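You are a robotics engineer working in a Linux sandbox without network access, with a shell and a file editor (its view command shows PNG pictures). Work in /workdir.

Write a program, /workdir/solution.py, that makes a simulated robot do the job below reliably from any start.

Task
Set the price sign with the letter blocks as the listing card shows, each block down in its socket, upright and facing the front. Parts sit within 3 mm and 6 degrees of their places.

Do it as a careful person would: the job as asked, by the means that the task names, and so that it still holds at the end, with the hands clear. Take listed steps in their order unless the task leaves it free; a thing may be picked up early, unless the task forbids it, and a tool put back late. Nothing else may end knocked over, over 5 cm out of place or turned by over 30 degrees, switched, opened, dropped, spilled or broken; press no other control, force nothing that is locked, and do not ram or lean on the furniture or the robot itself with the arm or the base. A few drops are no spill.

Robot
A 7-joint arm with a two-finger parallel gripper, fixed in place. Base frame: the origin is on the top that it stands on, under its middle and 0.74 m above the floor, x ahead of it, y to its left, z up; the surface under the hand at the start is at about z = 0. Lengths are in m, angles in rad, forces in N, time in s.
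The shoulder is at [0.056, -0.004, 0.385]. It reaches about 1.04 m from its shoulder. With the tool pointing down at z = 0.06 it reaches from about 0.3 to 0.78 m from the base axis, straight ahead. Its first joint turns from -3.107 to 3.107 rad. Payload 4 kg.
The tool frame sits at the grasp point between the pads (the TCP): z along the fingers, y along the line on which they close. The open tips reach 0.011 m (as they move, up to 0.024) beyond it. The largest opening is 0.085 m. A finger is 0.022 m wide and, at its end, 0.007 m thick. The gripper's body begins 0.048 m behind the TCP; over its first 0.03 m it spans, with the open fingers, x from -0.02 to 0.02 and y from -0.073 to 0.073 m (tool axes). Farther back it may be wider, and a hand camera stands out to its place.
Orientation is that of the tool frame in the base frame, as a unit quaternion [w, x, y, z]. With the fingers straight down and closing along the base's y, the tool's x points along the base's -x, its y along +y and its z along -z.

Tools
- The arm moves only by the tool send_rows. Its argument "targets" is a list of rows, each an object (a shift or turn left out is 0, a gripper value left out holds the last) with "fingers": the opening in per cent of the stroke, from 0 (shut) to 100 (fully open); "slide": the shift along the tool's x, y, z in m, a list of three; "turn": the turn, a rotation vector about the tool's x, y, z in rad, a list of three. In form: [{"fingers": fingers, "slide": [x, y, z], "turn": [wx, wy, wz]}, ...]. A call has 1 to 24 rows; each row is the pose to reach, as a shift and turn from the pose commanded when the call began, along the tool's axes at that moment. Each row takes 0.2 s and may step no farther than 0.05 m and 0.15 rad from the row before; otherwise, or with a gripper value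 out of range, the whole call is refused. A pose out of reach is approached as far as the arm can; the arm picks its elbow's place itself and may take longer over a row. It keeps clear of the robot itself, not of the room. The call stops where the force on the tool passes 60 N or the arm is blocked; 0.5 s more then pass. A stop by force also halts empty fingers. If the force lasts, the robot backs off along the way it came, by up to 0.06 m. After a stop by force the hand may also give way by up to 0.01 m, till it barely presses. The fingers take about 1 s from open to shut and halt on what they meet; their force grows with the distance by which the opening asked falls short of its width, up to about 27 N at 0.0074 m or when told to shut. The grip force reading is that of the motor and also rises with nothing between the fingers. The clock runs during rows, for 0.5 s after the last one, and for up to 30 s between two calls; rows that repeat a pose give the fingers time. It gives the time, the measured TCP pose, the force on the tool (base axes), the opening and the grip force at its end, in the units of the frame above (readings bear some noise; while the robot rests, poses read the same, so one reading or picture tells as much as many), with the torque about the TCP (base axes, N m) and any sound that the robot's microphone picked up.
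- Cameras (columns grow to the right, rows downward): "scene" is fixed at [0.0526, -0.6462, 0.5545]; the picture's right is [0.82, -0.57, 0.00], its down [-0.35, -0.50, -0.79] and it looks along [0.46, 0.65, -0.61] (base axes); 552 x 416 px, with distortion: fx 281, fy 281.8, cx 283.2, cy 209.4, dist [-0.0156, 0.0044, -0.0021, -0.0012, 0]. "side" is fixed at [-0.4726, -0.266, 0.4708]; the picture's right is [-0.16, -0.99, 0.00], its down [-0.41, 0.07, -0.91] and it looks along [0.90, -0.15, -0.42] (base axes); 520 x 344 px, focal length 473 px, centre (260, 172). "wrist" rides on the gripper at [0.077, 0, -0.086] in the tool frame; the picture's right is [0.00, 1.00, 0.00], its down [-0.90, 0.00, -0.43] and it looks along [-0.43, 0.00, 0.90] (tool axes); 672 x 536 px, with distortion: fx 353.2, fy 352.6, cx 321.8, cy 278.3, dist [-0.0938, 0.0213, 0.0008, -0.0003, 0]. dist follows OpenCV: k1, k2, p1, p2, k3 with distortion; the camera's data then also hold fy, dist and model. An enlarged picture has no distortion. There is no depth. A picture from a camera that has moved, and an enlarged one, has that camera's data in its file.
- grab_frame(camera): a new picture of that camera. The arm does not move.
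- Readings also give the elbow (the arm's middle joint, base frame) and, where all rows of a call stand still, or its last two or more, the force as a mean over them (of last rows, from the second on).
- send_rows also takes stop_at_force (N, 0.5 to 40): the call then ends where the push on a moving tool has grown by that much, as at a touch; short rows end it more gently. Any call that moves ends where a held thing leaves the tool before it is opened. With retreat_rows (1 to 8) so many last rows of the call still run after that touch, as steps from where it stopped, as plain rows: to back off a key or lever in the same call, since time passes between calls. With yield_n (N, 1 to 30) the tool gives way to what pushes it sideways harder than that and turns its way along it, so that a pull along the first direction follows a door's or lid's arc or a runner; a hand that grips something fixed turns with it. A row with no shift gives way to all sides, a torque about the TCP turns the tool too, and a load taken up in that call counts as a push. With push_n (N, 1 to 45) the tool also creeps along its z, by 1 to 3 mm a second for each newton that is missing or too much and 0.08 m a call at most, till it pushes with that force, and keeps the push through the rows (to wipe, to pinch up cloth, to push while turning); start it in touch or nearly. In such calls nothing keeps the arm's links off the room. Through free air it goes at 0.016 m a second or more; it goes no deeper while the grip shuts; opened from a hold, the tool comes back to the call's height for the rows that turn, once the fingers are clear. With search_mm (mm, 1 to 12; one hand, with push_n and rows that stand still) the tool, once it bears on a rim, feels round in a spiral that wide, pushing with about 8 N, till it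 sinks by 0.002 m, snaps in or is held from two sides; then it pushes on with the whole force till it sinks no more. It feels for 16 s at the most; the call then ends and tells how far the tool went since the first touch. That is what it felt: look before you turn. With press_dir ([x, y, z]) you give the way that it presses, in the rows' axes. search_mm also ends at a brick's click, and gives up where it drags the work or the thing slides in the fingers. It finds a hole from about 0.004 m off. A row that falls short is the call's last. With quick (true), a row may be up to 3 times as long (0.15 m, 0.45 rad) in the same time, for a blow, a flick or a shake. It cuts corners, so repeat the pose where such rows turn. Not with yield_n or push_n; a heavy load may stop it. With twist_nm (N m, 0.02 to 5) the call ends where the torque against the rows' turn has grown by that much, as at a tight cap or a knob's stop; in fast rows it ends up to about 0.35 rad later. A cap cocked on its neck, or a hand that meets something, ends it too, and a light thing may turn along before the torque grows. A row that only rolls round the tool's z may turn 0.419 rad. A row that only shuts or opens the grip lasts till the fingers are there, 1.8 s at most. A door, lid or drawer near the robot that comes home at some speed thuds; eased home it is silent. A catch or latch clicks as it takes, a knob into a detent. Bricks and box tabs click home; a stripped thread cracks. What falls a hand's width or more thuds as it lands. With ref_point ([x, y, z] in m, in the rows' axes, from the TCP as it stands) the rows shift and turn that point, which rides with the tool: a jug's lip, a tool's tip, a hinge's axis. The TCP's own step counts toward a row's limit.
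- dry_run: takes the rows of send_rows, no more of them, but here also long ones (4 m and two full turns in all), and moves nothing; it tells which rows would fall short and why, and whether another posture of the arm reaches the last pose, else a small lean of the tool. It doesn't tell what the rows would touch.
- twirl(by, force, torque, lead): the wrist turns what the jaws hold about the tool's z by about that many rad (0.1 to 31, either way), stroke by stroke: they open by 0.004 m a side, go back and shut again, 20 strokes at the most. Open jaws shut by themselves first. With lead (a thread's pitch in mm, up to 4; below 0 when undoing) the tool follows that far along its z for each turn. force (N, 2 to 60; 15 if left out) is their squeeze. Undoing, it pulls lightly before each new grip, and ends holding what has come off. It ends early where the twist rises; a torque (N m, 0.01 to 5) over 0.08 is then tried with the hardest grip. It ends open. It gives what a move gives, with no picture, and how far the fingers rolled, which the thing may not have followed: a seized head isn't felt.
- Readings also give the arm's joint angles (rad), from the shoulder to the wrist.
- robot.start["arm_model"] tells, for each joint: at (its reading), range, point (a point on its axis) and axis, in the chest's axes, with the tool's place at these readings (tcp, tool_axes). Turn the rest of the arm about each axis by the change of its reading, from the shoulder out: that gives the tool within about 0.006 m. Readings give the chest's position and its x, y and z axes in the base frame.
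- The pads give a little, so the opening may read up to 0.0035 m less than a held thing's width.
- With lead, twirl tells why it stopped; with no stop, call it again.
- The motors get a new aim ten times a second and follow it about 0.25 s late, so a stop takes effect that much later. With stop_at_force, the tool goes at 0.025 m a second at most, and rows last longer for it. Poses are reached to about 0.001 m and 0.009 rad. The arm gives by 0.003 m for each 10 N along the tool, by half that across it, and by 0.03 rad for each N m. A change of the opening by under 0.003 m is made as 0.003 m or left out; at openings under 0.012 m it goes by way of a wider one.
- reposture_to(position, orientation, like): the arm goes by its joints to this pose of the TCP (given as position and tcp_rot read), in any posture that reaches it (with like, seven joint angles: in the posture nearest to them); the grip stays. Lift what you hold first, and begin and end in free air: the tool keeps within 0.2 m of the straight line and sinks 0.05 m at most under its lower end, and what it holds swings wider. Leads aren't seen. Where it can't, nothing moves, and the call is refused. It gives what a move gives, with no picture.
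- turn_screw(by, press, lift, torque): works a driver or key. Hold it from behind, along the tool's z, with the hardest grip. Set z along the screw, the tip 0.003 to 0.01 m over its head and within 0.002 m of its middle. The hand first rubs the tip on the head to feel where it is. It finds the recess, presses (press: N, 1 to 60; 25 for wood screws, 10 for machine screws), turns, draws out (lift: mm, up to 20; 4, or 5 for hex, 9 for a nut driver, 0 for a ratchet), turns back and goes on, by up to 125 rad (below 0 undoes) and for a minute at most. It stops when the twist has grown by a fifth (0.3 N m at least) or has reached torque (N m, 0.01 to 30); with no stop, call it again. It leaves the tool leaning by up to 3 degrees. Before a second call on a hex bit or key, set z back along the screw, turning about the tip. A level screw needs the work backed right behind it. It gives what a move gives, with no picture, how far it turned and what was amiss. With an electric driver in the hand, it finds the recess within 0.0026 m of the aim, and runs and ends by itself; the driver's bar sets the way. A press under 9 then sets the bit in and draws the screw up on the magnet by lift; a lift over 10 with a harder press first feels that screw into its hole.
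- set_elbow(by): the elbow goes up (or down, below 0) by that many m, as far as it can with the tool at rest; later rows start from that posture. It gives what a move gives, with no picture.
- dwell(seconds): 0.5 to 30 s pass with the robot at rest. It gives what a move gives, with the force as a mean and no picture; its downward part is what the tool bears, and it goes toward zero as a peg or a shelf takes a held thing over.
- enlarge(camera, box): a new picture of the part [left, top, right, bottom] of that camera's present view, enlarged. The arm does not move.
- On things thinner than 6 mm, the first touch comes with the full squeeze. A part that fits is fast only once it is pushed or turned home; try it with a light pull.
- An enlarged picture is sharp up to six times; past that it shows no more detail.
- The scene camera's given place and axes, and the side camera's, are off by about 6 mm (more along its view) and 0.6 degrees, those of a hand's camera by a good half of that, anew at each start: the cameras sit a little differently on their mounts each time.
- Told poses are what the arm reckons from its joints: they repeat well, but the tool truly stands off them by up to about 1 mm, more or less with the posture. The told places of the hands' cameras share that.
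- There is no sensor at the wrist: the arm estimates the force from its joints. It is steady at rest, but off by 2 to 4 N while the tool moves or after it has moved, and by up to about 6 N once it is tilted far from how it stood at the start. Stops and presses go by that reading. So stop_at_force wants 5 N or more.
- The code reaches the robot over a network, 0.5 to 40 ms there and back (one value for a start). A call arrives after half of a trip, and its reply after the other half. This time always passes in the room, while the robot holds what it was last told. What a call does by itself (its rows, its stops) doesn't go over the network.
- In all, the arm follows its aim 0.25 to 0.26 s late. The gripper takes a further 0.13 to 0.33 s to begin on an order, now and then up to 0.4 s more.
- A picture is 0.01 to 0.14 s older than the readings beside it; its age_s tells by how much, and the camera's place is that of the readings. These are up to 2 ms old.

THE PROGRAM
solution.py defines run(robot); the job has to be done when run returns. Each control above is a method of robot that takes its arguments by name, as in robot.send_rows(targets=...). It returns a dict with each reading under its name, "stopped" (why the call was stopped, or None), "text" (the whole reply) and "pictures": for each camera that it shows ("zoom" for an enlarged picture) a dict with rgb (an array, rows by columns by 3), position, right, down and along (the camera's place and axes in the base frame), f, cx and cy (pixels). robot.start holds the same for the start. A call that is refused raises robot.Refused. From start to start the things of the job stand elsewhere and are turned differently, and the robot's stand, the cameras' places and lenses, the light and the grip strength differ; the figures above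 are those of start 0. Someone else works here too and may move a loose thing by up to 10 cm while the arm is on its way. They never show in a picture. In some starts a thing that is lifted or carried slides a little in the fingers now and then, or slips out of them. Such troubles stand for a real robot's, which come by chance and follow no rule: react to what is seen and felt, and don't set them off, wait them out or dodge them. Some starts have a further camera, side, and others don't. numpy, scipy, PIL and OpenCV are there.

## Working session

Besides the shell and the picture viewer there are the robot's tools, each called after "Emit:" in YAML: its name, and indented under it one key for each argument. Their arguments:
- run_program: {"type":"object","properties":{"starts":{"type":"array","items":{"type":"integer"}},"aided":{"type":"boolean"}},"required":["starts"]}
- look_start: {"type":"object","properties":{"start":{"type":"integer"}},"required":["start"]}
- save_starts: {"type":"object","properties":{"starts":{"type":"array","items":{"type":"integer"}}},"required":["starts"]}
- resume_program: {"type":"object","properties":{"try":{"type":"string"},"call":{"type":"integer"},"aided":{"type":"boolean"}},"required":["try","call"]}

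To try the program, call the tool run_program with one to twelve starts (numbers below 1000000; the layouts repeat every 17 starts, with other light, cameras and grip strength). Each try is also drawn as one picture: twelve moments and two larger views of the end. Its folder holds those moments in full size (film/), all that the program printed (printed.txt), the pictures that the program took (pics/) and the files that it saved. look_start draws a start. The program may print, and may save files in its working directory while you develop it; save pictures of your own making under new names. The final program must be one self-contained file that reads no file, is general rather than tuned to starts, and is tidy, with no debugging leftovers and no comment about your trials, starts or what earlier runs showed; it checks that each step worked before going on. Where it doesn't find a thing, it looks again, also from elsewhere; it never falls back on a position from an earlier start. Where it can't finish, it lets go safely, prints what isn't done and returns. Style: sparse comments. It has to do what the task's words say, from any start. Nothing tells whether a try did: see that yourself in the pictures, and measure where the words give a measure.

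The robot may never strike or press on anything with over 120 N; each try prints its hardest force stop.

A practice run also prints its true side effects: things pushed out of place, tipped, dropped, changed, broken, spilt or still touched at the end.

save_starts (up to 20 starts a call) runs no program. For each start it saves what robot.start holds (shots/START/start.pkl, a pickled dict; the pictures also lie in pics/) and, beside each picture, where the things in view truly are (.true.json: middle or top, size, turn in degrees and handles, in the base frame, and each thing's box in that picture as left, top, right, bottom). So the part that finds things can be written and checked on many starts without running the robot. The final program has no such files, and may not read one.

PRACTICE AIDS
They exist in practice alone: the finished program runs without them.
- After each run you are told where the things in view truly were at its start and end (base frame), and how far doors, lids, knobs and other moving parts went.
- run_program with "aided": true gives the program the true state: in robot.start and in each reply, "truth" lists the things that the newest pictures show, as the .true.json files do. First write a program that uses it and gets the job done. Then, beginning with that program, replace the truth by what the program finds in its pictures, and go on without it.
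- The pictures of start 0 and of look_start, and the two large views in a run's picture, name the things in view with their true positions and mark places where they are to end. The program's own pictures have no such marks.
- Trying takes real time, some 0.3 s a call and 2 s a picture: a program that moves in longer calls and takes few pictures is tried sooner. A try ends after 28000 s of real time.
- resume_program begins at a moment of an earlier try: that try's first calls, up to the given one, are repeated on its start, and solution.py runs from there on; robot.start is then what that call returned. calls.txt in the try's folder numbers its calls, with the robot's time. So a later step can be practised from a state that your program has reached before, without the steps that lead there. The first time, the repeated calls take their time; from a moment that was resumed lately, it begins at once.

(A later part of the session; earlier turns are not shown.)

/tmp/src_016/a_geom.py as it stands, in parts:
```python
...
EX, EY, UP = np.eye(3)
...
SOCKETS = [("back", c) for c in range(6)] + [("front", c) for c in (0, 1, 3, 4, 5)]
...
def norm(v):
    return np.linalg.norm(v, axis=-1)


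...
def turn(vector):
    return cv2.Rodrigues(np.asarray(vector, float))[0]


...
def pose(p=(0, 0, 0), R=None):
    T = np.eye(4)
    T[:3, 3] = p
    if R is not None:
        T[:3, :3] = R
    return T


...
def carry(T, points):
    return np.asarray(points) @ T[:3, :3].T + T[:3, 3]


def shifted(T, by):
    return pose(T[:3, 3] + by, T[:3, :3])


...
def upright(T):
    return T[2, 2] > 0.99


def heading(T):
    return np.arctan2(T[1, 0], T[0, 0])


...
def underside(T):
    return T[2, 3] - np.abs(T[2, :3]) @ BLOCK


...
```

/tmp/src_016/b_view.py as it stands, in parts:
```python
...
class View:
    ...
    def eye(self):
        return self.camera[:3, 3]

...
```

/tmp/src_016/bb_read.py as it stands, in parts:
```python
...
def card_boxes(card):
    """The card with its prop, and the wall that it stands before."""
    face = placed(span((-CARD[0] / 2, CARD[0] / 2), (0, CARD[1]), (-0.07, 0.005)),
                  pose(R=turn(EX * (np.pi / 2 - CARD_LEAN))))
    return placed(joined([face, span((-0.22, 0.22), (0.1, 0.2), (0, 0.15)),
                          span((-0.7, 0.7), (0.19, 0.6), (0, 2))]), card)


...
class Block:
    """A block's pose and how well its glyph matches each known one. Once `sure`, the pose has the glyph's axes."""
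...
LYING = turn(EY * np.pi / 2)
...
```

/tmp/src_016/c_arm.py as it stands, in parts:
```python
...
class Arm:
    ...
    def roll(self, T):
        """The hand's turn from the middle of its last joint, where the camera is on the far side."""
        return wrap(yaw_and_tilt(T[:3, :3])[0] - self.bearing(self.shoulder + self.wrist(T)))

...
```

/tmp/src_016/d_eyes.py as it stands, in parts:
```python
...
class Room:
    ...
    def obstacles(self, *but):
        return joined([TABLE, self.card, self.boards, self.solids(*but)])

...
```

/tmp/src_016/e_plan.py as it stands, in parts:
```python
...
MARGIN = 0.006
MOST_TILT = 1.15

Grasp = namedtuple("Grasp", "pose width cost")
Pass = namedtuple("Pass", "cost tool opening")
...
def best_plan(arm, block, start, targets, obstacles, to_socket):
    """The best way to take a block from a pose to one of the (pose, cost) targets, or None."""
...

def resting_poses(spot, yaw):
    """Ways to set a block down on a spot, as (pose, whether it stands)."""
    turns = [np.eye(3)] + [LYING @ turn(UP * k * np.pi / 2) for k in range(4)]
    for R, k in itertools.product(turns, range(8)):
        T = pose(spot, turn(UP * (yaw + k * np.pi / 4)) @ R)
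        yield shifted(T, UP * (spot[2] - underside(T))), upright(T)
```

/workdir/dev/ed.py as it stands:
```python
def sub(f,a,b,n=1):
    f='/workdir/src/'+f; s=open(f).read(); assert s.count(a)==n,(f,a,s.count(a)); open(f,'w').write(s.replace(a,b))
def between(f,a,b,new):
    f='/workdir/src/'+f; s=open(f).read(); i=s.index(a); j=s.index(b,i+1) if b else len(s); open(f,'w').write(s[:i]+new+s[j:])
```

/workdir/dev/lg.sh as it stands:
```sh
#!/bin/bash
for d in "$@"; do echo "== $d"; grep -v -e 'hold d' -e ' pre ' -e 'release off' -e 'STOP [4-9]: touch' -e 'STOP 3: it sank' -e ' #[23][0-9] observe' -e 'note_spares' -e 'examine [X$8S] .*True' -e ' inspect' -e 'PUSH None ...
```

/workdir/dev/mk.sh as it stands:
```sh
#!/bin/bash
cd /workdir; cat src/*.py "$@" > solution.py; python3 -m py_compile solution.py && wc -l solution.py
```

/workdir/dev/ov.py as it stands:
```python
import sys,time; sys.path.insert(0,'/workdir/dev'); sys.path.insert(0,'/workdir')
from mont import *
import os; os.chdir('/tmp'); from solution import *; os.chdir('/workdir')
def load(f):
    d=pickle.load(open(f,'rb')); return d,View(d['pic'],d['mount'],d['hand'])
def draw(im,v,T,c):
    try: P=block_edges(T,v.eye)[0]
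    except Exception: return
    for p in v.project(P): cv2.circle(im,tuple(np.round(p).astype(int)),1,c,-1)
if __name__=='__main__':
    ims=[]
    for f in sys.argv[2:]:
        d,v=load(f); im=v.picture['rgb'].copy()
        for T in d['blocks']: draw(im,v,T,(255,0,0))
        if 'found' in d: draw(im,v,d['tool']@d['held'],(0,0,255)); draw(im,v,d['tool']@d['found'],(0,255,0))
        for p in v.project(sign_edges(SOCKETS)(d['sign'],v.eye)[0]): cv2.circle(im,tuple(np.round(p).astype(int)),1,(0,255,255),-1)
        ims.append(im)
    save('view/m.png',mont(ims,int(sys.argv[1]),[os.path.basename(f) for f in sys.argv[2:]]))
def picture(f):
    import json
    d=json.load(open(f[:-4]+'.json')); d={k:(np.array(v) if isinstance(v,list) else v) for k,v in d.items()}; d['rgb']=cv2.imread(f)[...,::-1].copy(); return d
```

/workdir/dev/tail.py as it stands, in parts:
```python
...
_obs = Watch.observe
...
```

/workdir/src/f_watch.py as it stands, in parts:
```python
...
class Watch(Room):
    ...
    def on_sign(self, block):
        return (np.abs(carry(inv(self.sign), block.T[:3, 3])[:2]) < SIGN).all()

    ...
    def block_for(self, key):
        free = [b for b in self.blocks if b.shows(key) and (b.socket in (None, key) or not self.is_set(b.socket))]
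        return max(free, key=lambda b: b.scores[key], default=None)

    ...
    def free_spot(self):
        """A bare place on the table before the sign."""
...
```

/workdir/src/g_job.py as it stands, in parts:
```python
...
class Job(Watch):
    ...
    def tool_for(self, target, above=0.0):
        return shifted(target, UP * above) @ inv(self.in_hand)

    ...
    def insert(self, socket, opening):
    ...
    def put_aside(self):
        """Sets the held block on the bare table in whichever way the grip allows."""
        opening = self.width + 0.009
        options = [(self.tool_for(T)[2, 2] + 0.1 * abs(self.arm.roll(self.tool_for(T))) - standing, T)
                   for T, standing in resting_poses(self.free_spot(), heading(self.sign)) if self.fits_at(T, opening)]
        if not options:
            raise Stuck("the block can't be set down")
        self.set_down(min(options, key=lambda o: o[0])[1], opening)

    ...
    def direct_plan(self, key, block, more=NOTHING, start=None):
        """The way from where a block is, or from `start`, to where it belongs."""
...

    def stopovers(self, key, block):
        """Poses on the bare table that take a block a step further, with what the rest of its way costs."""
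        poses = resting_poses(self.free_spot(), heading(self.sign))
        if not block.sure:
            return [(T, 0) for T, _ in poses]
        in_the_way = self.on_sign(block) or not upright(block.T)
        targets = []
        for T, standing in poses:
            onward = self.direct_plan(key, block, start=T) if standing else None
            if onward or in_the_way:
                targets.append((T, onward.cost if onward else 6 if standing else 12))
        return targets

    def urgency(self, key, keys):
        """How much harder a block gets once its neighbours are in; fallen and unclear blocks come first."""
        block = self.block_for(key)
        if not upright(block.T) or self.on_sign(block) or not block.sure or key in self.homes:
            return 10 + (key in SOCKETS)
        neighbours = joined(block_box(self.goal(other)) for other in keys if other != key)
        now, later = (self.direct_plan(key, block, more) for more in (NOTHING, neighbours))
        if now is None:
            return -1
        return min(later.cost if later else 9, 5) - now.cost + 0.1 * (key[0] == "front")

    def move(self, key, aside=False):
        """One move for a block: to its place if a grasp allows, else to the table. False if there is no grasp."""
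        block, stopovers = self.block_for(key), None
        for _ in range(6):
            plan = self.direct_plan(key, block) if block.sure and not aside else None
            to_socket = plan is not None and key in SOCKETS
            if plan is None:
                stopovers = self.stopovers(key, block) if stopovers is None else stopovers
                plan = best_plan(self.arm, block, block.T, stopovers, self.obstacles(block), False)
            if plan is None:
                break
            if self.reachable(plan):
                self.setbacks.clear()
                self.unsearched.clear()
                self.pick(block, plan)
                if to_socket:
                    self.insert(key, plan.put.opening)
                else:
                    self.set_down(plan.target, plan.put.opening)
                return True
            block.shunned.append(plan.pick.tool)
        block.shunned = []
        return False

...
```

Emit:
run_program:
  starts: [34,51,28,29,30,31]
  aided: true

```text
start 34: the program ran to its end; ended at 669 s after 423 calls; force stops 0; side effects: none; picture: runs/017_start34/film.png
truly, at the start (base frame, m): price sign base middle [0.308, -0.373, 0.022], turned -42.0 degrees; letter j block middle [0.166, -0.142, 0.027], turned -39.0 degrees; letter a block middle [0.469, -0.446, 0.027], turned -43.0 degrees; letter c block middle [0.557, -0.441, 0.027], turned -131.0 degrees; letter k block middle [0.253, -0.139, 0.027], turned -42.0 degrees; letter e block middle [0.078, -0.145, 0.027], turned -133.0 degrees; letter t block middle [0.474, -0.534, 0.027], turned -41.0 degrees; letter x block middle [0.562, -0.528, 0.027], turned -43.0 degrees; letter s block middle [0.163, -0.055, 0.027], turned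 -45.0 degrees; dollar sign block middle [0.168, -0.23, 0.027], turned -134.0 degrees; digit one block middle [0.603, -0.482, 0.027], turned -133.0 degrees; digit eight block middle [0.428, -0.493, 0.027], turned -43.0 degrees; letter m block middle [0.123, -0.188, 0.027], turned -45.0 degrees; letter r block middle [0.211, -0.185, 0.027], turned -135.0 degrees; first block board middle [0.166, -0.142, 0.004], turned -43.0 degrees; digit two block middle [0.12, -0.1, 0.027], turned -42.0 degrees
truly, at the end (base frame, m): price sign base middle [0.309, -0.374, 0.022], turned -42.0 degrees; letter j block middle [0.276, -0.299, 0.051], turned -42.0 degrees; letter a block middle [0.298, -0.318, 0.051], turned -42.0 degrees; letter c block middle [0.32, -0.338, 0.051], turned -42.0 degrees; letter k block middle [0.343, -0.358, 0.051], turned -42.0 degrees; letter e block middle [0.364, -0.378, 0.051], turned -41.0 degrees; letter t block middle [0.388, -0.398, 0.051], turned -42.0 degrees; letter x block middle [0.23, -0.349, 0.029], turned -42.0 degrees; letter s block middle [0.253, -0.369, 0.029], turned -42.0 degrees; dollar sign block middle [0.296, -0.409, 0.029], turned -42.0 degrees; digit one block middle [0.319, -0.429, 0.029], turned -42.0 degrees; digit eight block middle [0.342, -0.449, 0.029], turned -42.0 degrees; letter r block middle [0.211, -0.185, 0.027], turned -135.0 degrees; letter d block middle [0.51, -0.4, 0.027], turned 47.0 degrees; digit three block middle [0.515, -0.487, 0.027], turned 51.0 degrees; letter m block middle [0.123, -0.188, 0.027], turned -45.0 degrees
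Looking again: the arm stopped on its way (dropped).
Looking again: the block slipped out.
Looking again: the block slipped out.
Looking again: the block is not between the fingers.
Looking again: the block is no longer where it was.
Looking again: the block slipped out.
The sign is set as the card shows.

start 51: the program ran to its end; ended at 998 s after 646 calls; force stops 0; side effects: none; picture: runs/017_start51/film.png
truly, at the start (base frame, m): price sign base middle [0.308, -0.373, 0.022], turned -42.0 degrees; letter j block middle [0.166, -0.142, 0.027], turned -39.0 degrees; letter a block middle [0.469, -0.446, 0.027], turned -43.0 degrees; letter c block middle [0.557, -0.441, 0.027], turned -131.0 degrees; letter k block middle [0.253, -0.139, 0.027], turned -42.0 degrees; letter e block middle [0.078, -0.145, 0.027], turned -133.0 degrees; letter t block middle [0.474, -0.534, 0.027], turned -41.0 degrees; letter x block middle [0.562, -0.528, 0.027], turned -43.0 degrees; letter s block middle [0.163, -0.055, 0.027], turned -45.0 degrees; dollar sign block middle [0.168, -0.23, 0.027], turned -134.0 degrees; digit one block middle [0.603, -0.482, 0.027], turned -133.0 degrees; digit eight block middle [0.428, -0.493, 0.027], turned -43.0 degrees; listing card middle [0.515, -0.102, 0.133], turned -39.0 degrees; letter d block middle [0.51, -0.4, 0.027], turned 47.0 degrees; digit five block middle [0.208, -0.097, 0.027], turned -46.0 degrees; letter r block middle [0.211, -0.185, 0.027], turned -135.0 degrees
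truly, at the end (base frame, m): price sign base middle [0.308, -0.374, 0.022], turned -42.0 degrees; letter j block middle [0.276, -0.298, 0.051], turned -42.0 degrees; letter a block middle [0.195, -0.501, 0.012], turned 3.0 degrees; letter c block middle [0.32, -0.338, 0.051], turned -43.0 degrees; letter k block middle [0.343, -0.359, 0.051], turned -42.0 degrees; letter e block middle [0.365, -0.379, 0.051], turned -42.0 degrees; letter t block middle [0.386, -0.398, 0.051], turned -42.0 degrees; letter x block middle [0.23, -0.348, 0.029], turned -42.0 degrees; letter s block middle [0.252, -0.368, 0.029], turned -42.0 degrees; dollar sign block middle [0.296, -0.408, 0.029], turned -42.0 degrees; digit one block middle [0.318, -0.429, 0.029], turned -42.0 degrees; digit eight block middle [0.341, -0.449, 0.029], turned -42.0 degrees; letter r block middle [0.211, -0.185, 0.027], turned -135.0 degrees; letter d block middle [0.51, -0.4, 0.027], turned 47.0 degrees; digit three block middle [0.515, -0.487, 0.027], turned 51.0 degrees; letter m block middle [0.123, -0.188, 0.027], turned -45.0 degrees
Looking again: the arm stopped on its way (dropped).
Looking again: the arm stopped on its way (dropped).
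Looking again: the block slipped out.
Not done: back row, place 2.

start 28: the program ran to its end; ended at 430 s after 275 calls; force stops 0; side effects: none; picture: runs/017_start28/film.png
truly, at the start (base frame, m): price sign base middle [0.483, -0.036, 0.022], turned -6.0 degrees; letter j block middle [0.239, 0.018, 0.027], turned 5.0 degrees; letter a block middle [0.653, 0.018, 0.027], turned 3.0 degrees; letter c block middle [0.71, 0.085, 0.027], turned -85.0 degrees; letter k block middle [0.299, 0.081, 0.027], turned 3.0 degrees; letter e block middle [0.178, -0.046, 0.027], turned -89.0 degrees; letter t block middle [0.72, -0.039, 0.027], turned 5.0 degrees; letter x block middle [0.777, 0.028, 0.027], turned 3.0 degrees; letter s block middle [0.175, 0.078, 0.027], turned -1.0 degrees; dollar sign block middle [0.302, -0.043, 0.027], turned -90.0 degrees; digit one block middle [0.772, 0.09, 0.027], turned -87.0 degrees; digit eight block middle [0.658, -0.044, 0.027], turned 3.0 degrees; listing card middle [0.511, 0.316, 0.133], turned 3.0 degrees; letter d block middle [0.648, 0.08, 0.027], turned 93.0 degrees; letter r block middle [0.301, 0.019, 0.027], turned -90.0 degrees; digit five block middle [0.237, 0.08, 0.027], turned -1.0 degrees
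truly, at the end (base frame, m): price sign base middle [0.483, -0.036, 0.022], turned -6.0 degrees; letter j block middle [0.412, 0.006, 0.051], turned -6.0 degrees; letter a block middle [0.442, 0.002, 0.051], turned -6.0 degrees; letter c block middle [0.472, -0.001, 0.051], turned -5.0 degrees; letter k block middle [0.501, -0.003, 0.051], turned -6.0 degrees; letter e block middle [0.532, -0.006, 0.051], turned -6.0 degrees; letter t block middle [0.561, -0.01, 0.051], turned -6.0 degrees; letter x block middle [0.405, -0.062, 0.029], turned -6.0 degrees; letter s block middle [0.434, -0.065, 0.029], turned -6.0 degrees; dollar sign block middle [0.494, -0.071, 0.029], turned -5.0 degrees; digit one block middle [0.524, -0.074, 0.029], turned -6.0 degrees; digit eight block middle [0.554, -0.078, 0.029], turned -7.0 degrees; letter r block middle [0.301, 0.019, 0.027], turned -90.0 degrees; letter d block middle [0.648, 0.08, 0.027], turned 93.0 degrees; letter m block middle [0.24, -0.044, 0.027], turned -1.0 degrees; digit three block middle [0.715, 0.023, 0.027], turned 97.0 degrees
Looking again: the arm stopped on its way (dropped).
The sign is set as the card shows.

start 29: the program ran to its end; ended at 832 s after 536 calls; force stops 0; side effects: none; picture: runs/017_start29/film.png
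truly, at the start (base frame, m): price sign base middle [0.477, -0.022, 0.022], turned -9.0 degrees; letter j block middle [0.232, 0.005, 0.027], turned 3.0 degrees; letter a block middle [0.671, -0.001, 0.027], turned 0.0 degrees; letter c block middle [0.731, 0.063, 0.027], turned -88.0 degrees; letter k block middle [0.295, 0.066, 0.027], turned 0.0 degrees; letter e block middle [0.169, -0.056, 0.027], turned -91.0 degrees; letter t block middle [0.735, -0.061, 0.027], turned 2.0 degrees; letter x block middle [0.795, 0.003, 0.027], turned 0.0 degrees; letter s block middle [0.171, 0.068, 0.027], turned -3.0 degrees; dollar sign block middle [0.293, -0.058, 0.027], turned -92.0 degrees; digit one block middle [0.793, 0.065, 0.027], turned -90.0 degrees; digit eight block middle [0.673, -0.063, 0.027], turned 0.0 degrees; listing card middle [0.465, 0.311, 0.133], turned -4.0 degrees; letter d block middle [0.669, 0.061, 0.027], turned 90.0 degrees; digit three block middle [0.733, 0.001, 0.027], turned 94.0 degrees; letter r block middle [0.294, 0.004, 0.027], turned -92.0 degrees
truly, at the end (base frame, m): price sign base middle [0.477, -0.022, 0.022], turned -8.0 degrees; letter j block middle [0.408, 0.023, 0.051], turned -8.0 degrees; letter a block middle [0.437, 0.019, 0.051], turned -8.0 degrees; letter c block middle [0.467, 0.014, 0.051], turned -9.0 degrees; letter k block middle [0.497, 0.01, 0.051], turned -8.0 degrees; letter e block middle [0.526, 0.006, 0.051], turned -9.0 degrees; letter t block middle [0.556, 0.001, 0.051], turned -9.0 degrees; letter x block middle [0.398, -0.044, 0.029], turned -8.0 degrees; letter s block middle [0.428, -0.049, 0.029], turned -8.0 degrees; dollar sign block middle [0.487, -0.057, 0.029], turned -8.0 degrees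; digit one block middle [0.437, -0.191, 0.012], turned -44.0 degrees; digit eight block middle [0.546, -0.066, 0.029], turned -9.0 degrees; letter r block middle [0.294, 0.004, 0.027], turned -92.0 degrees; letter d block middle [0.669, 0.061, 0.027], turned 90.0 degrees; letter m block middle [0.231, -0.057, 0.027], turned -3.0 degrees; first block board middle [0.232, 0.005, 0.004], turned -1.0 degrees
Looking again: the arm stopped on its way (dropped).
Looking again: the arm stopped on its way (dropped).
Looking again: the arm stopped on its way (dropped).
Looking again: the arm stopped on its way (dropped).
Looking again: the arm stopped on its way (stopped in row 4: the held thing left the tool; the commanded pose is now the measured one).
Looking again: the arm stopped on its way (stopped in row 6: the held thing left the tool; the commanded pose is now the measured one).
Not done: front row, place 5.

start 30: the program ran to its end; ended at 684 s after 419 calls; force stops 0; side effects: none; picture: runs/017_start30/film.png
truly, at the start (base frame, m): price sign base middle [0.482, 0.012, 0.022], turned 5.0 degrees; letter j block middle [0.239, 0.011, 0.027], turned 5.0 degrees; letter a block middle [0.674, -0.001, 0.027], turned 7.0 degrees; letter c block middle [0.726, 0.069, 0.027], turned -82.0 degrees; letter k block middle [0.3, 0.074, 0.027], turned 2.0 degrees; letter e block middle [0.178, -0.052, 0.027], turned -89.0 degrees; letter t block middle [0.744, -0.054, 0.027], turned 8.0 degrees; letter x block middle [0.796, 0.016, 0.027], turned 7.0 degrees; letter s block middle [0.176, 0.072, 0.027], turned -1.0 degrees; dollar sign block middle [0.302, -0.05, 0.027], turned -90.0 degrees; digit one block middle [0.788, 0.078,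 0.027], turned -83.0 degrees; digit eight block middle [0.682, -0.063, 0.027], turned 6.0 degrees; letter d block middle [0.665, 0.06, 0.027], turned 96.0 degrees; digit three block middle [0.735, 0.007, 0.027], turned 100.0 degrees; second block board middle [0.735, 0.007, 0.004], turned 8.0 degrees; letter r block middle [0.301, 0.012, 0.027], turned -90.0 degrees
truly, at the end (base frame, m): price sign base middle [0.482, 0.012, 0.022], turned 5.0 degrees; letter j block middle [0.404, 0.04, 0.051], turned 5.0 degrees; letter a block middle [0.434, 0.042, 0.051], turned 5.0 degrees; letter c block middle [0.464, 0.045, 0.051], turned 5.0 degrees; letter k block middle [0.494, 0.048, 0.051], turned 6.0 degrees; letter e block middle [0.523, 0.05, 0.051], turned 5.0 degrees; letter t block middle [0.553, 0.053, 0.051], turned 5.0 degrees; letter x block middle [0.41, -0.029, 0.029], turned 5.0 degrees; letter s block middle [0.44, -0.026, 0.029], turned 5.0 degrees; dollar sign block middle [0.5, -0.021, 0.029], turned 5.0 degrees; digit one block middle [0.53, -0.018, 0.029], turned 6.0 degrees; digit eight block middle [0.559, -0.015, 0.029], turned 5.0 degrees; letter r block middle [0.301, 0.012, 0.027], turned -90.0 degrees; letter d block middle [0.665, 0.06, 0.027], turned 96.0 degrees; letter m block middle [0.24, -0.051, 0.027], turned -1.0 degrees; digit three block middle [0.735, 0.007, 0.027], turned 100.0 degrees
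Looking again: the arm stopped on its way (dropped).
Looking again: the arm stopped on its way (dropped).
Looking again: the block slipped out.
Looking again: the arm stopped on its way (dropped).
The sign is set as the card shows.

start 31: the program ran to its end; ended at 862 s after 494 calls; force stops 0; side effects: none; picture: runs/017_start31/film.png
truly, at the start (base frame, m): price sign base middle [0.491, -0.018, 0.022], turned -3.0 degrees; letter j block middle [0.228, 0.007, 0.027], turned 2.0 degrees; letter a block middle [0.66, 0.003, 0.027], turned -9.0 degrees; letter c block middle [0.73, 0.056, 0.027], turned -97.0 degrees; letter k block middle [0.291, 0.067, 0.027], turned -1.0 degrees; letter e block middle [0.164, -0.054, 0.027], turned -92.0 degrees; letter t block middle [0.713, -0.067, 0.027], turned -8.0 degrees; letter x block middle [0.783, -0.014, 0.027], turned -9.0 degrees; letter s block middle [0.167, 0.07, 0.027], turned -4.0 degrees; dollar sign block middle [0.288, -0.057, 0.027], turned -93.0 degrees; digit one block middle [0.792, 0.047, 0.027], turned -99.0 degrees; digit eight block middle [0.652, -0.059, 0.027], turned -9.0 degrees; digit three block middle [0.722, -0.006, 0.027], turned 84.0 degrees; letter l block middle [0.775, -0.076, 0.027], turned -11.0 degrees; letter d block middle [0.669, 0.064, 0.027], turned 80.0 degrees; second block board middle [0.722, -0.006, 0.004], turned -8.0 degrees
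truly, at the end (base frame, m): price sign base middle [0.491, -0.018, 0.022], turned -3.0 degrees; letter j block middle [0.418, 0.019, 0.051], turned -3.0 degrees; letter a block middle [0.448, 0.017, 0.051], turned -3.0 degrees; letter c block middle [0.478, 0.016, 0.051], turned -3.0 degrees; letter k block middle [0.508, 0.014, 0.051], turned -3.0 degrees; letter e block middle [0.538, 0.013, 0.051], turned -3.0 degrees; letter t block middle [0.568, 0.011, 0.051], turned -3.0 degrees; letter x block middle [0.414, -0.049, 0.029], turned -3.0 degrees; letter s block middle [0.445, -0.05, 0.029], turned -3.0 degrees; dollar sign block middle [0.504, -0.053, 0.029], turned -3.0 degrees; digit one block middle [0.534, -0.055, 0.029], turned -3.0 degrees; digit eight block middle [0.564, -0.056, 0.029], turned -3.0 degrees; letter r block middle [0.29, 0.004, 0.027], turned -95.0 degrees; letter d block middle [0.669, 0.064, 0.027], turned 80.0 degrees; digit three block middle [0.722, -0.006, 0.027], turned 84.0 degrees; second block board middle [0.722, -0.006, 0.004], turned -8.0 degrees
Looking again: the arm stopped on its way (dropped).
Looking again: the arm stopped on its way (dropped).
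Looking again: the arm stopped on its way (dropped).
Looking again: the arm stopped on its way (dropped).
Looking again: the arm stopped on its way (stopped in row 5: the held thing left the tool; the commanded pose is now the measured one).
The sign is set as the card shows.
```

```bash
cd /workdir && W=170 dev/lg.sh 017_start51 | tail -n +1 | head -120
```

```text
== 017_start51
 122.6 #70 observe [165.4, -141.0, 27.0] gone [] new ?~(137,-115,27)0.00
 148.2 #88 observe [161.5, -53.8, 27.0] gone [('?', [136.6, -115.5, 27.0])] new 
 246.3 #153 DROP 8 [339.1, -447.7, 75.9] 0.0244
 263.2 #161 PUSH 4 [339.5, -450.8, 64.7] [0.1, 0.5, 2.3]
 281.2 #175 DROP K [337.4, -346.0, 128.8] 0.0
 282.6 #176 comb ([337.0, -346.0], True)
 284.6 #179 observe [337.4, -346.0, 48.0] gone [] new ?~(319,-338,51)0.00 K_(366,-294,12)1.00
 288.4 #182 observe [337.4, -346.0, 48.0] gone [('?', [319.3, -338.5, 50.7])] new 
 295.1 #186   leaning [366.0, -293.9, 10.7] tilt 90 ('letter k block', [-1.0, 1.1, -1.3], 90)
 313.2 #190 pick K to [193, -499, 12] LYING c13.46 tilt 2>0 roll -87>-12 w38
 316.6 #192 observe [366.0, -293.9, 10.7] gone [] new ?~(319,-338,51)0.33
 338.7 #208 pick K to [85, -442, 19] up c3.05 tilt 38>52 roll 101>-59 w24
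 385.5 #235 DROP A [350.4, -357.6, 127.4] 0.0
 386.8 #236 comb ([350.0, -358.0], True)
 388.6 #239 observe [350.4, -357.6, 48.0] gone [] new ?~_(334,-411,34)0.00
 392.2 #242 observe [350.4, -357.6, 48.0] gone [('8', [340.4, -449.2, 28.6]), ('?', [333.3, -411.8, 33.3])] new 8~(342,-454,41)0.98
 398.9 #246 observe [350.4, -357.6, 48.0] gone [('8', [341.3, -453.2, 41.0])] new 
 398.9 #246   leaning [360.2, -428.9, 54.0] tilt 68 ('letter a block', [0.2, 1.1, 0.0], 114)
 435.6 #259 observe [360.1, -428.8, 54.8] gone [] new 8(339,-449,29)0.95
 444.4 #263 examine A ? [360.6, -430.1, 55.2] -> ? False 0 True
 450.4 #267 pick A to [194, -500, 12] LYING c0.70 tilt 22>0 roll -63>-12 w24
 475.3 #285 pick A to [303, -557, 12] LYING c12.22 tilt 0>0 roll -11>-20 w24
 501.4 #303 pick A to [194, -500, 12] LYING c12.22 tilt 0>0 roll -20>-12 w24
 527.1 #321 pick A to [303, -557, 12] LYING c12.22 tilt 0>0 roll -11>-20 w24
 553.4 #339 pick A to [194, -500, 12] LYING c12.22 tilt 0>0 roll -20>-12 w24
 578.9 #357 pick A to [303, -557, 12] LYING c12.22 tilt 0>0 roll -11>-20 w24
 604.4 #375 pick A to [194, -500, 12] LYING c12.22 tilt 0>0 roll -20>-12 w24
 629.6 #393 pick A to [303, -557, 12] LYING c12.22 tilt 0>0 roll -11>-20 w24
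 647.7 #405 DROP A [303.9, -568.0, 81.0] 0.0
 647.7 #405 STUCK step the block slipped out
 650.4 #407 comb ([304.0, -568.0], True)
 652.3 #410 observe [303.9, -568.0, 48.0] gone [] new ?~_(316,-601,12)0.00
 672.2 #420 examine A ? [315.1, -601.8, 12.0] -> A True 0.97 True
 676.6 #424 pick A to [194, -500, 12] LYING c12.25 tilt 0>0 roll -37>-12 w24
 703.9 #442 pick A to [303, -557, 12] LYING c12.22 tilt 0>0 roll -12>-20 w24
 730.5 #460 pick A to [194, -500, 12] LYING c12.22 tilt 0>0 roll -20>-12 w24
 757.0 #478 pick A to [303, -557, 12] LYING c12.22 tilt 0>0 roll -11>-20 w24
 783.5 #496 pick A to [194, -500, 12] LYING c12.22 tilt 0>0 roll -20>-12 w24
 810.3 #514 pick A to [303, -557, 12] LYING c12.22 tilt 0>0 roll -11>-20 w24
 837.0 #532 pick A to [194, -500, 12] LYING c12.22 tilt 0>0 roll -20>-12 w24
 934.2 #604 pick E to [84, -443, 19] up c3.55 tilt 52>53 roll -17>-28 w24
 994.7 #643 observe [162.5, -145.6, 48.0] gone [('e', [126.1, -184.5, 27.0])] new e(122,-188,27)1.00
 998.5 #646 END real 945
```

```bash
cd /workdir && W=170 dev/lg.sh 017_start29 | tail -n 70
```

```text
== 017_start29
  85.6 #51 DROP 1 [597.5, -27.0, 129.1] 0.0
  87.1 #52 comb ([598.0, -27.0], True)
  88.9 #55 observe [597.5, -27.0, 48.0] gone [] new ?~_(617,-55,12)0.00
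 112.1 #65 examine 1 ? [616.0, -54.7, 12.0] -> 1 True 0.98 True
 119.4 #69 pick 1 to [458, -161, 12] LYING c13.28 tilt 0>0 roll -59>13 w24
 148.0 #87 pick 1 to [370, -209, 19] up c3.26 tilt 38>52 roll 9>-107 w24
 162.6 #97 DROP 1 [469.8, -168.3, 117.7] 0.0
 163.9 #98 comb ([470.0, -168.0], True)
 176.4 #108 comb ([449.0, -221.0], False)
 187.2 #111 comb ([472.0, -62.0], False)
 190.1 #114 comb ([607.0, -244.0], False)
 193.2 #117 observe [607.5, -243.6, 48.0] gone [] new 1_(617,-145,12)0.99
 217.3 #128 pick 1 to [458, -160, 12] LYING c12.21 tilt 0>0 roll 5>13 w24
 245.8 #146 pick 1 to [370, -208, 19] up c3.36 tilt 38>52 roll 9>-107 w24
 259.4 #155 DROP 1 [481.9, -163.6, 116.0] 0.0
 260.8 #156 comb ([482.0, -164.0], True)
 263.6 #159 observe [481.9, -163.6, 48.0] gone [] new ?~_(448,-210,12)0.00
 287.1 #170 pick 1 to [576, -178, 19] up c3.21 tilt 38>52 roll -40>85 w24
 301.8 #178 TEXT heard: thud
 303.8 #180 DROP 1 [496.5, -214.6, 121.7] 0.0
 305.2 #181 comb ([496.0, -215.0], True)
 307.8 #184 observe [496.5, -214.6, 48.0] gone [] new ?~(454,-282,19)0.00
 331.3 #195 pick 1 to [458, -160, 12] LYING c14.64 tilt 60>30 roll -96>10 w24
 363.9 #214 pick 1 to [370, -208, 12] LYING c12.22 tilt 0>0 roll 14>-19 w24
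 389.5 #232 pick 1 to [458, -160, 12] LYING c12.22 tilt 0>0 roll -18>13 w24
 415.4 #250 pick 1 to [370, -208, 12] LYING c12.22 tilt 0>0 roll 14>-19 w24
 441.3 #268 pick 1 to [458, -160, 12] LYING c12.22 tilt 0>0 roll -18>13 w24
 466.9 #286 pick 1 to [370, -208, 12] LYING c12.22 tilt 0>0 roll 14>-19 w24
 492.7 #304 pick 1 to [458, -160, 12] LYING c12.22 tilt 0>0 roll -18>13 w24
 504.1 #312 STOP 4: the held thing left the tool F [0.3, -1.5, 0.2] [414.8, -192.0, 117.5]
 504.1 #312 STUCK step the arm stopped on its way (stopped in row 4: the held thing left the tool; the commanded pose is now the measured one)
 505.6 #313 comb ([415.0, -192.0], True)
 507.5 #316 observe [414.8, -192.0, 48.0] gone [] new ?~_(438,-191,12)0.00
 560.1 #343 PUSH 4 [527.8, 17.6, 81.1] [-2.7, -0.4, 0.9]
 779.2 #499 STOP 6: the held thing left the tool F [0.8, -0.7, -0.4] [735.6, -60.9, 115.0]
 779.2 #499 STUCK step the arm stopped on its way (stopped in row 6: the held thing left the tool; the commanded pose is now the measured one)
 780.5 #500 comb ([736.0, -61.0], True)
 782.3 #503 observe [735.6, -60.9, 48.0] gone [] new T(736,-61,27)1.00
 832.1 #536 END real 836
```

```bash
cd /workdir && cat dev/t_hem.py; grep -n "LYING\b" src/*.py | head
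```

```text
import sys; sys.path.insert(0,'/workdir/dev')
from ov import *
rng=np.random.default_rng(0)
class R: start=pickle.load(open('shots/15/start.pkl','rb'))
arm=Arm(R); d,v=load('runs/013_start15/024_obs.pkl')
B=[T for T in d['blocks'] if T[0,3]<0.35]; sign=d['sign']
board=box([.2415,.0169,0],[.095,.095,.008],turn(UP*0.06))
fixed=joined([TABLE,STAND,placed(SIGN_BOXES,sign),board])
targets=[(T,0 if s else 6) for T,s in resting_poses(carry(sign,[0,-.14,0]),heading(sign))]
res=[]; t0=time.time()
while len(res)<int(sys.argv[1]):
    keep=[T for T in B if rng.random()<0.8]
    p=np.array([rng.uniform(.13,.36),rng.uniform(-.1,.13),0]); 
    T=pose(p+UP*0.0121,turn(UP*rng.uniform(0,7))@LYING)
    if clearance(block_box(T),board)<0: T=shifted(T,UP*0.008)
    obs=joined([fixed,*map(block_box,keep)])
    if clearance(block_box(T),obs)<0: continue
    b=Block(T); plan=best_plan(arm,b,b.T,targets,obs,False)
    fix=None
    if plan is None:
        fix=0
        for N in keep:
            if norm((N-T)[:3,3])<0.09:
                rest=[block_box(K) for K in keep if K is not N]
                if best_plan(arm,b,b.T,targets,joined([fixed,*rest]),False):
                    n=Block(N); fix=max(fix,1+bool(best_plan(arm,n,n.T,targets,joined([fixed,*rest,block_box(T)]),False)))
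    res.append((p[0],plan is not None,fix))
r=np.array([(a,b,-1 if c is None else c) for a,b,c in res])
for lo,hi in ((.13,.17),(.17,.21),(.21,.27),(.27,.36)):
    m=r[(r[:,0]>=lo)&(r[:,0]<hi)]; print(lo,hi,len(m),'plan %.2f'%m[:,1].mean(),'neighbour fixes %.2f'%(m[:,2]==2).mean(),'stuck %.2f'%np.isin(m[:,2],(0,1)).mean())
print(time.time()-t0)
src/bb_read.py:245:LYING = turn(EY * np.pi / 2)
src/bb_read.py:347:                        T = pose(at - UP * size, turn(UP * angle) @ (LYING if lying else np.eye(3)))
src/e_plan.py:118:    turns = [np.eye(3)] + [LYING @ turn(UP * k * np.pi / 2) for k in range(4)]
```

```bash
cd /workdir && W=170 dev/lg.sh 017_start34 017_start28 017_start30 017_start31
```

```text
== 017_start34
 109.9 #67 observe [166.0, -141.0, 27.0] gone [] new ?~(121,-99,27)0.74
 156.1 #98 STOP 3: touch F [0.0, 0.0, -0.6] [259.3, -373.8, 60.6]
 180.4 #113 DROP X [267.7, -366.1, 123.1] 0.0
 181.7 #114 comb ([268.0, -366.0], True)
 193.8 #124 comb ([282.0, -402.0], False)
 204.2 #127 observe [281.9, -402.3, 48.0] gone [] new ?~_(213,-504,12)0.00
 228.9 #138 pick X to [136, -444, 19] up c3.46 tilt 38>52 roll -75>-33 w24
 274.5 #165 DROP X [231.1, -347.7, 112.9] 0.0
 274.5 #165 STUCK step the block slipped out
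 275.8 #166 comb ([231.0, -348.0], True)
 277.8 #169 observe [231.1, -347.7, 48.0] gone [] new ?~_(132,-388,12)0.00
 301.0 #180 pick X to [194, -499, 19] up c3.25 tilt 38>52 roll 9>-88 w24
 383.7 #228 DROP $ [297.7, -409.8, 110.3] 0.0
 383.7 #228 STUCK step the block slipped out
 385.3 #229 comb ([298.0, -410.0], True)
 387.4 #232 observe [297.7, -409.8, 48.0] gone [] new $~(294,-384,41)0.99
 442.8 #267 STUCK step the block is not between the fingers
 446.6 #271 observe [428.1, -491.5, 27.0] gone [('8', [428.1, -491.5, 27.0])] new 8~(458,-500,27)1.00
 446.6 #271 STUCK step the block is no longer where it was
 471.0 #287 DROP 8 [341.8, -448.7, 75.4] 0.0
 471.0 #287 STUCK step the block slipped out
 473.6 #289 comb ([342.0, -449.0], True)
 475.6 #292 observe [341.8, -448.7, 48.0] gone [] new 8~(342,-448,29)1.00
 601.2 #381 pick E to [194, -497, 19] up c4.33 tilt 52>52 roll -17>-73 w24
 669.3 #423 END real 643
== 017_start28
 212.3 #126 DROP X [474.2, -44.5, 129.4] 0.0
 213.7 #127 comb ([474.0, -44.0], True)
 215.5 #130 observe [474.2, -44.5, 48.0] gone [] new X~(518,-34,63)1.00
 429.9 #275 END real 429
== 017_start30
  91.5 #53 TEXT heard: thud
  93.5 #55 DROP 1 [580.4, -0.3, 130.3] 0.0
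  94.8 #56 comb ([580.0, -0.0], True)
  96.6 #59 observe [580.4, -0.3, 48.0] gone [] new ?~_(630,-107,12)0.00
 124.0 #70 pick 1 to [496, -128, 19] up c8.73 tilt 38>52 roll 70>-103 w24
 144.6 #81 DROP 1 [587.8, -102.3, 113.9] 0.0
 145.9 #82 comb ([588.0, -102.0], True)
 149.3 #85 observe [587.8, -102.3, 48.0] gone [] new ?~_(631,-72,20)0.00
 152.7 #88 observe [587.8, -102.3, 48.0] gone [('?', [631.0, -72.5, 20.0])] new ?~_(631,-71,12)0.00
 160.7 #92 observe [587.8, -102.3, 48.0] gone [('?', [630.9, -70.7, 12.0])] new 
 160.7 #92   leaning [633.8, -71.3, 16.6] tilt 80 ('digit one block', [-0.2, -0.3, -0.4], 80)
 178.5 #95 observe [633.8, -71.3, 16.6] gone [] new ?~(674,-24,27)0.89
 186.9 #99 observe [633.8, -71.3, 16.6] gone [('?', [673.8, -24.1, 27.0])] new 
 186.9 #99 examine 1 ? [633.8, -71.5, 16.6] -> 1 True 1.0 True
 194.1 #103 pick 1 to [496, -128, 19] up c6.85 tilt 28>52 roll 42>-103 w24
 365.9 #210 observe [410.7, -29.2, 28.6] gone [] new ?~_(364,-48,12)0.00
 437.2 #260 DROP A [433.5, 41.6, 105.5] 0.0
 437.2 #260 STUCK step the block slipped out
 439.4 #262 comb ([434.0, 42.0], True)
 441.2 #265 observe [433.5, 41.6, 48.0] gone [('?', [364.2, -48.4, 12.0])] new ?~(464,45,52)0.59
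 444.9 #268 observe [433.5, 41.6, 48.0] gone [] new ?~(431,36,63)0.00
 444.9 #268   leaning [464.6, 19.5, 56.1] tilt 90 ('letter a block', [0.6, 0.5, 0.1], 90)
 466.5 #275 examine A ? [464.6, 19.2, 55.8] -> A True 1.0 True
 472.8 #279 pick A to [496, -128, 19] up c3.24 tilt 45>45 roll 25>-99 w24
 492.1 #290 DROP A [489.9, -67.8, 120.8] 0.0
 493.4 #291 comb ([490.0, -68.0], True)
 505.9 #301 comb ([486.0, -28.0], False)
 515.2 #304 comb ([501.0, -188.0], False)
 518.0 #307 observe [501.2, -187.5, 48.0] gone [] new ?~_(507,-260,12)0.00
 538.6 #317 examine A ? [507.1, -260.0, 12.0] -> A True 1.0 True
 542.5 #321 pick A to [495, -128, 19] up c3.20 tilt 38>52 roll -62>102 w24
 684.3 #419 END real 674
== 017_start31
  93.7 #55 DROP E [314.6, -22.7, 131.3] 0.0
  95.0 #56 comb ([315.0, -23.0], True)
  97.9 #59 observe [314.6, -22.7, 48.0] gone [('J', [227.8, 7.1, 27.0]), ('$', [287.4, -57.3, 27.0])] new E_(254,-8,20)0.99 J(222,8,27)0.99 S$~(288,-59,27)0.97
 103.9 #62 observe [314.6, -22.7, 48.0] gone [('J', [222.3, 8.4, 27.0]), ('S$', [287.7, -58.8, 27.0])] new ?~_(219,13,12)0.00 $(288,-60,27)0.98
 111.3 #66 observe [314.6, -22.7, 48.0] gone [('?', [218.8, 12.8, 12.0])] new J(223,9,27)0.99
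 111.3 #66 comb ([223.0, 9.0], True)
 122.2 #69 observe [223.3, 8.8, 48.0] gone [] new J(223,8,27)0.99
 149.8 #79 hindrance d
 154.4 #83 pick d to [483, -158, 19] up c1.01 tilt 8>8 roll -4>16 w24
 175.8 #93 DROP d [485.3, -157.3, 129.4] 0.0
 177.3 #94 comb ([485.0, -157.0], True)
 179.6 #97 observe [485.3, -157.3, 48.0] gone [] new ?~_(537,-153,12)0.00
 211.3 #112 examine d ? [538.2, -152.8, 12.0] -> d True 0.96 True
 218.3 #116 pick E to [443, -156, 12] LYING c14.84 tilt 15>15 roll -9>16 w38
 235.2 #126 DROP E [365.5, -91.4, 114.7] 0.0
 236.5 #127 comb ([366.0, -91.0], True)
 250.1 #137   leaning [322.2, -99.7, 18.5] tilt 76 ('letter e block', [-0.8, 0.3, 0.5], 105)
 287.3 #149 examine E ? [322.0, -100.3, 18.5] -> E True 0.99 True
 296.3 #153 pick E to [443, -156, 19] up c3.32 tilt 52>52 roll -47>103 w24
 331.3 #169 JOINTS [-1.302, 1.098, -0.147, 1.988, -1.096, 0.824, 3.032]
 334.4 #173 pick d to [360, -212, 19] up c7.06 tilt 37>52 roll 2>-8 w24
 354.8 #181 JOINTS [-1.042, 1.412, -0.866, 1.059, -2.641, -1.831, 2.559]
 359.0 #183 JOINTS [-1.016, 1.538, -0.813, 0.991, -2.588, -1.758, 2.613]
 360.8 #184 JOINTS [-1.009, 1.553, -0.812, 0.972, -2.583, -1.761, 2.618]
 361.9 #185 JOINTS [-1.011, 1.552, -0.812, 0.977, -2.583, -1.758, 2.616]
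 363.7 #186 JOINTS [-0.934, 1.56, -0.824, 0.693, -2.583, -1.969, 2.704]
 368.9 #188 JOINTS [-0.813, 1.468, -0.316, 0.703, -2.993, -1.902, 2.906]
 372.0 #189 JOINTS [-0.96, 0.632, -1.169, 1.566, -2.543, -1.346, 2.531]
 385.1 #191 pick d to [290, 4, 27] up c0.51 tilt 8>8 roll -12>-5 w24
 396.5 #199 TEXT heard: thud
 398.6 #201 DROP d [312.9, -62.9, 129.9] 0.0
 399.9 #202 comb ([313.0, -63.0], True)
 403.1 #205 observe [312.9, -62.9, 48.0] gone [] new ?~_(272,-115,12)0.00
 447.2 #226 examine d ? [271.7, -114.9, 12.0] -> ? False 0 True
 456.8 #231 pick d to [563, -163, 12] LYING c2.20 tilt 15>15 roll -46>13 w38
 492.3 #249 examine d d [562.6, -163.2, 12.0] -> d True 1.0 True
 492.3 #250 pick d to [290, 4, 27] up c3.49 tilt 45>45 roll 126>-3 w24
 802.2 #455 STOP 5: the held thing left the tool F [-1.0, -1.1, 0.3] [607.3, -9.7, 130.1]
 802.2 #455 STUCK step the arm stopped on its way (stopped in row 5: the held thing left the tool; the commanded pose is now the measured one)
 803.6 #456 comb ([607.0, -10.0], True)
 805.4 #459 observe [607.3, -9.7, 48.0] gone [] new T(657,-38,27)1.00
 861.5 #494 END real 820
```

```bash
cd /workdir && PYTHONPATH=dev python3 - <<'E'
from ed import *
between('g_job.py','    def stopovers(self','    def urgency(self','''    def stopover_plan(self, key, block, spot):
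        """A move to a spot on the bare table that takes a block a step further."""
        poses = list(resting_poses(spot, heading(self.sign)))

        def cheapest(start, targets):
            return best_plan(self.arm, block, start, targets, self.obstacles(block), False)

        if not block.sure:
            return cheapest(block.T, [(T, 0) for T in poses])
        in_the_way = self.on_sign(block) or not upright(block.T)
        standing = [(T, onward.cost if onward else 6) for T in filter(upright, poses)
                    if (onward := self.direct_plan(key, block, start=T)) or in_the_way]
        plan = cheapest(block.T, standing)
        if plan or not in_the_way:
            return plan
        # Whether a lying block can be stood up depends only on where its top points.
        lying = [T for T in poses if not upright(T)]
        onward = [cheapest(T, standing) for T in lying[:HEADINGS]]
        return cheapest(block.T, [(T, p.cost if p else 15) for T, p in zip(lying, itertools.cycle(onward))])

''')
sub('g_job.py','block, stopovers = self.block_for(key), None','block, spot = self.block_for(key), None')
sub('g_job.py','''                stopovers = self.stopovers(key, block) if stopovers is None else stopovers
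                plan = best_plan(self.arm, block, block.T, stopovers, self.obstacles(block), False)
''','''                spot = self.free_spot() if spot is None else spot
                plan = self.stopover_plan(key, block, spot)
''')
sub('g_job.py','''        options = [(self.tool_for(T)[2, 2] + 0.1 * abs(self.arm.roll(self.tool_for(T))) - standing, T)
                   for T, standing in resting_poses(''','''        options = [(self.tool_for(T)[2, 2] + 0.1 * abs(self.arm.roll(self.tool_for(T))) - upright(T), T)
                   for T in resting_poses(''')
between('e_plan.py','def resting_poses',None,'''def resting_poses(spot, yaw):
    """Ways to set a block down on a spot: standing, then lying on each side, at each heading."""
    turns = [np.eye(3)] + [LYING @ turn(UP * k * np.pi / 2) for k in range(4)]
    for R, k in itertools.product(turns, range(HEADINGS)):
        T = pose(spot, turn(UP * (yaw + k * 2 * np.pi / HEADINGS)) @ R)
        yield shifted(T, UP * (spot[2] - underside(T)))


''')
sub('e_plan.py','MOST_TILT = 1.15\n','MOST_TILT = 1.15\nHEADINGS = 8\n')
E
cat dev/ov.py | head -30
cat > dev/t_stop.py <<'E'
import sys; sys.path.insert(0,'/workdir/dev')
from ov import *
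rng=np.random.default_rng(1)
run=sys.argv[1]; st=int(sys.argv[2])
class R:
    start=pickle.load(open(f'shots/{st}/start.pkl','rb'))
    class Refused(Exception): pass
import glob
d,v=load(sorted(glob.glob(f'runs/{run}/*_obs.pkl'))[3])
job=Job(R); job.sign=d['sign']; job.glyphs=d['glyphs']
job.card=card_boxes(job.sign@pose(EY*0.2))
bs=[Block(T) for T in d['blocks']]
stats=Counter(); t0=time.time(); worst=0
spots=[carry(job.sign,[x,y,0])*[1,1,0] for x,y in((0,-.14),(-.08,-.2),(.12,-.14),(.12,-.2),(-.12,-.14))]
for n in range(int(sys.argv[3])):
    key=SOCKETS[rng.integers(11)]
    p=carry(job.sign,[rng.uniform(-.15,.15),rng.uniform(-.26,-.1),0])*[1,1,0]
    Rr=LYING@turn(UP*rng.integers(4)*np.pi/2) if rng.random()<.8 else turn(EX*np.pi)
    T=pose(p,turn(UP*rng.uniform(0,7))@Rr); T=shifted(T,-UP*underside(T))
    b=Block(T); b.sure=True; b.scores={key:1}; job.blocks=bs+[b]; moves=0
    while moves<6:
        if job.direct_plan(key,b): break
        spot=next(s for s in rng.permutation(spots) if norm((s-b.T[:3,3])[:2])>.07)
        t=time.time(); plan=job.stopover_plan(key,b,spot); worst=max(worst,time.time()-t)
        if plan is None: moves=9; break
        b.T=plan.target; moves+=1
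    stats[(Rr[2,2]<-.5,moves)]+=1
print(sorted(stats.items()),time.time()-t0,worst)
E
dev/mk.sh; python3 dev/t_stop.py 017_start51 51 40; python3 dev/t_stop.py 017_start29 12 40
```

```text
import sys,time; sys.path.insert(0,'/workdir/dev'); sys.path.insert(0,'/workdir')
from mont import *
import os; os.chdir('/tmp'); from solution import *; os.chdir('/workdir')
def load(f):
    d=pickle.load(open(f,'rb')); return d,View(d['pic'],d['mount'],d['hand'])
def draw(im,v,T,c):
    try: P=block_edges(T,v.eye)[0]
    except Exception: return
    for p in v.project(P): cv2.circle(im,tuple(np.round(p).astype(int)),1,c,-1)
if __name__=='__main__':
    ims=[]
    for f in sys.argv[2:]:
        d,v=load(f); im=v.picture['rgb'].copy()
        for T in d['blocks']: draw(im,v,T,(255,0,0))
        if 'found' in d: draw(im,v,d['tool']@d['held'],(0,0,255)); draw(im,v,d['tool']@d['found'],(0,255,0))
        for p in v.project(sign_edges(SOCKETS)(d['sign'],v.eye)[0]): cv2.circle(im,tuple(np.round(p).astype(int)),1,(0,255,255),-1)
        ims.append(im)
    save('view/m.png',mont(ims,int(sys.argv[1]),[os.path.basename(f) for f in sys.argv[2:]]))
def picture(f):
    import json
    d=json.load(open(f[:-4]+'.json')); d={k:(np.array(v) if isinstance(v,list) else v) for k,v in d.items()}; d['rgb']=cv2.imread(f)[...,::-1].copy(); return d
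1893 solution.py
[((np.False_, 1), 24), ((np.False_, 2), 7), ((np.True_, 2), 9)] 104.96982192993164 4.2120361328125
[((np.False_, 1), 28), ((np.False_, 2), 8), ((np.True_, 2), 4)] 101.40257334709167 4.385886907577515
```

```bash
cd /workdir; dev/mk.sh dev/tail.py
```

```text
2019 solution.py
```

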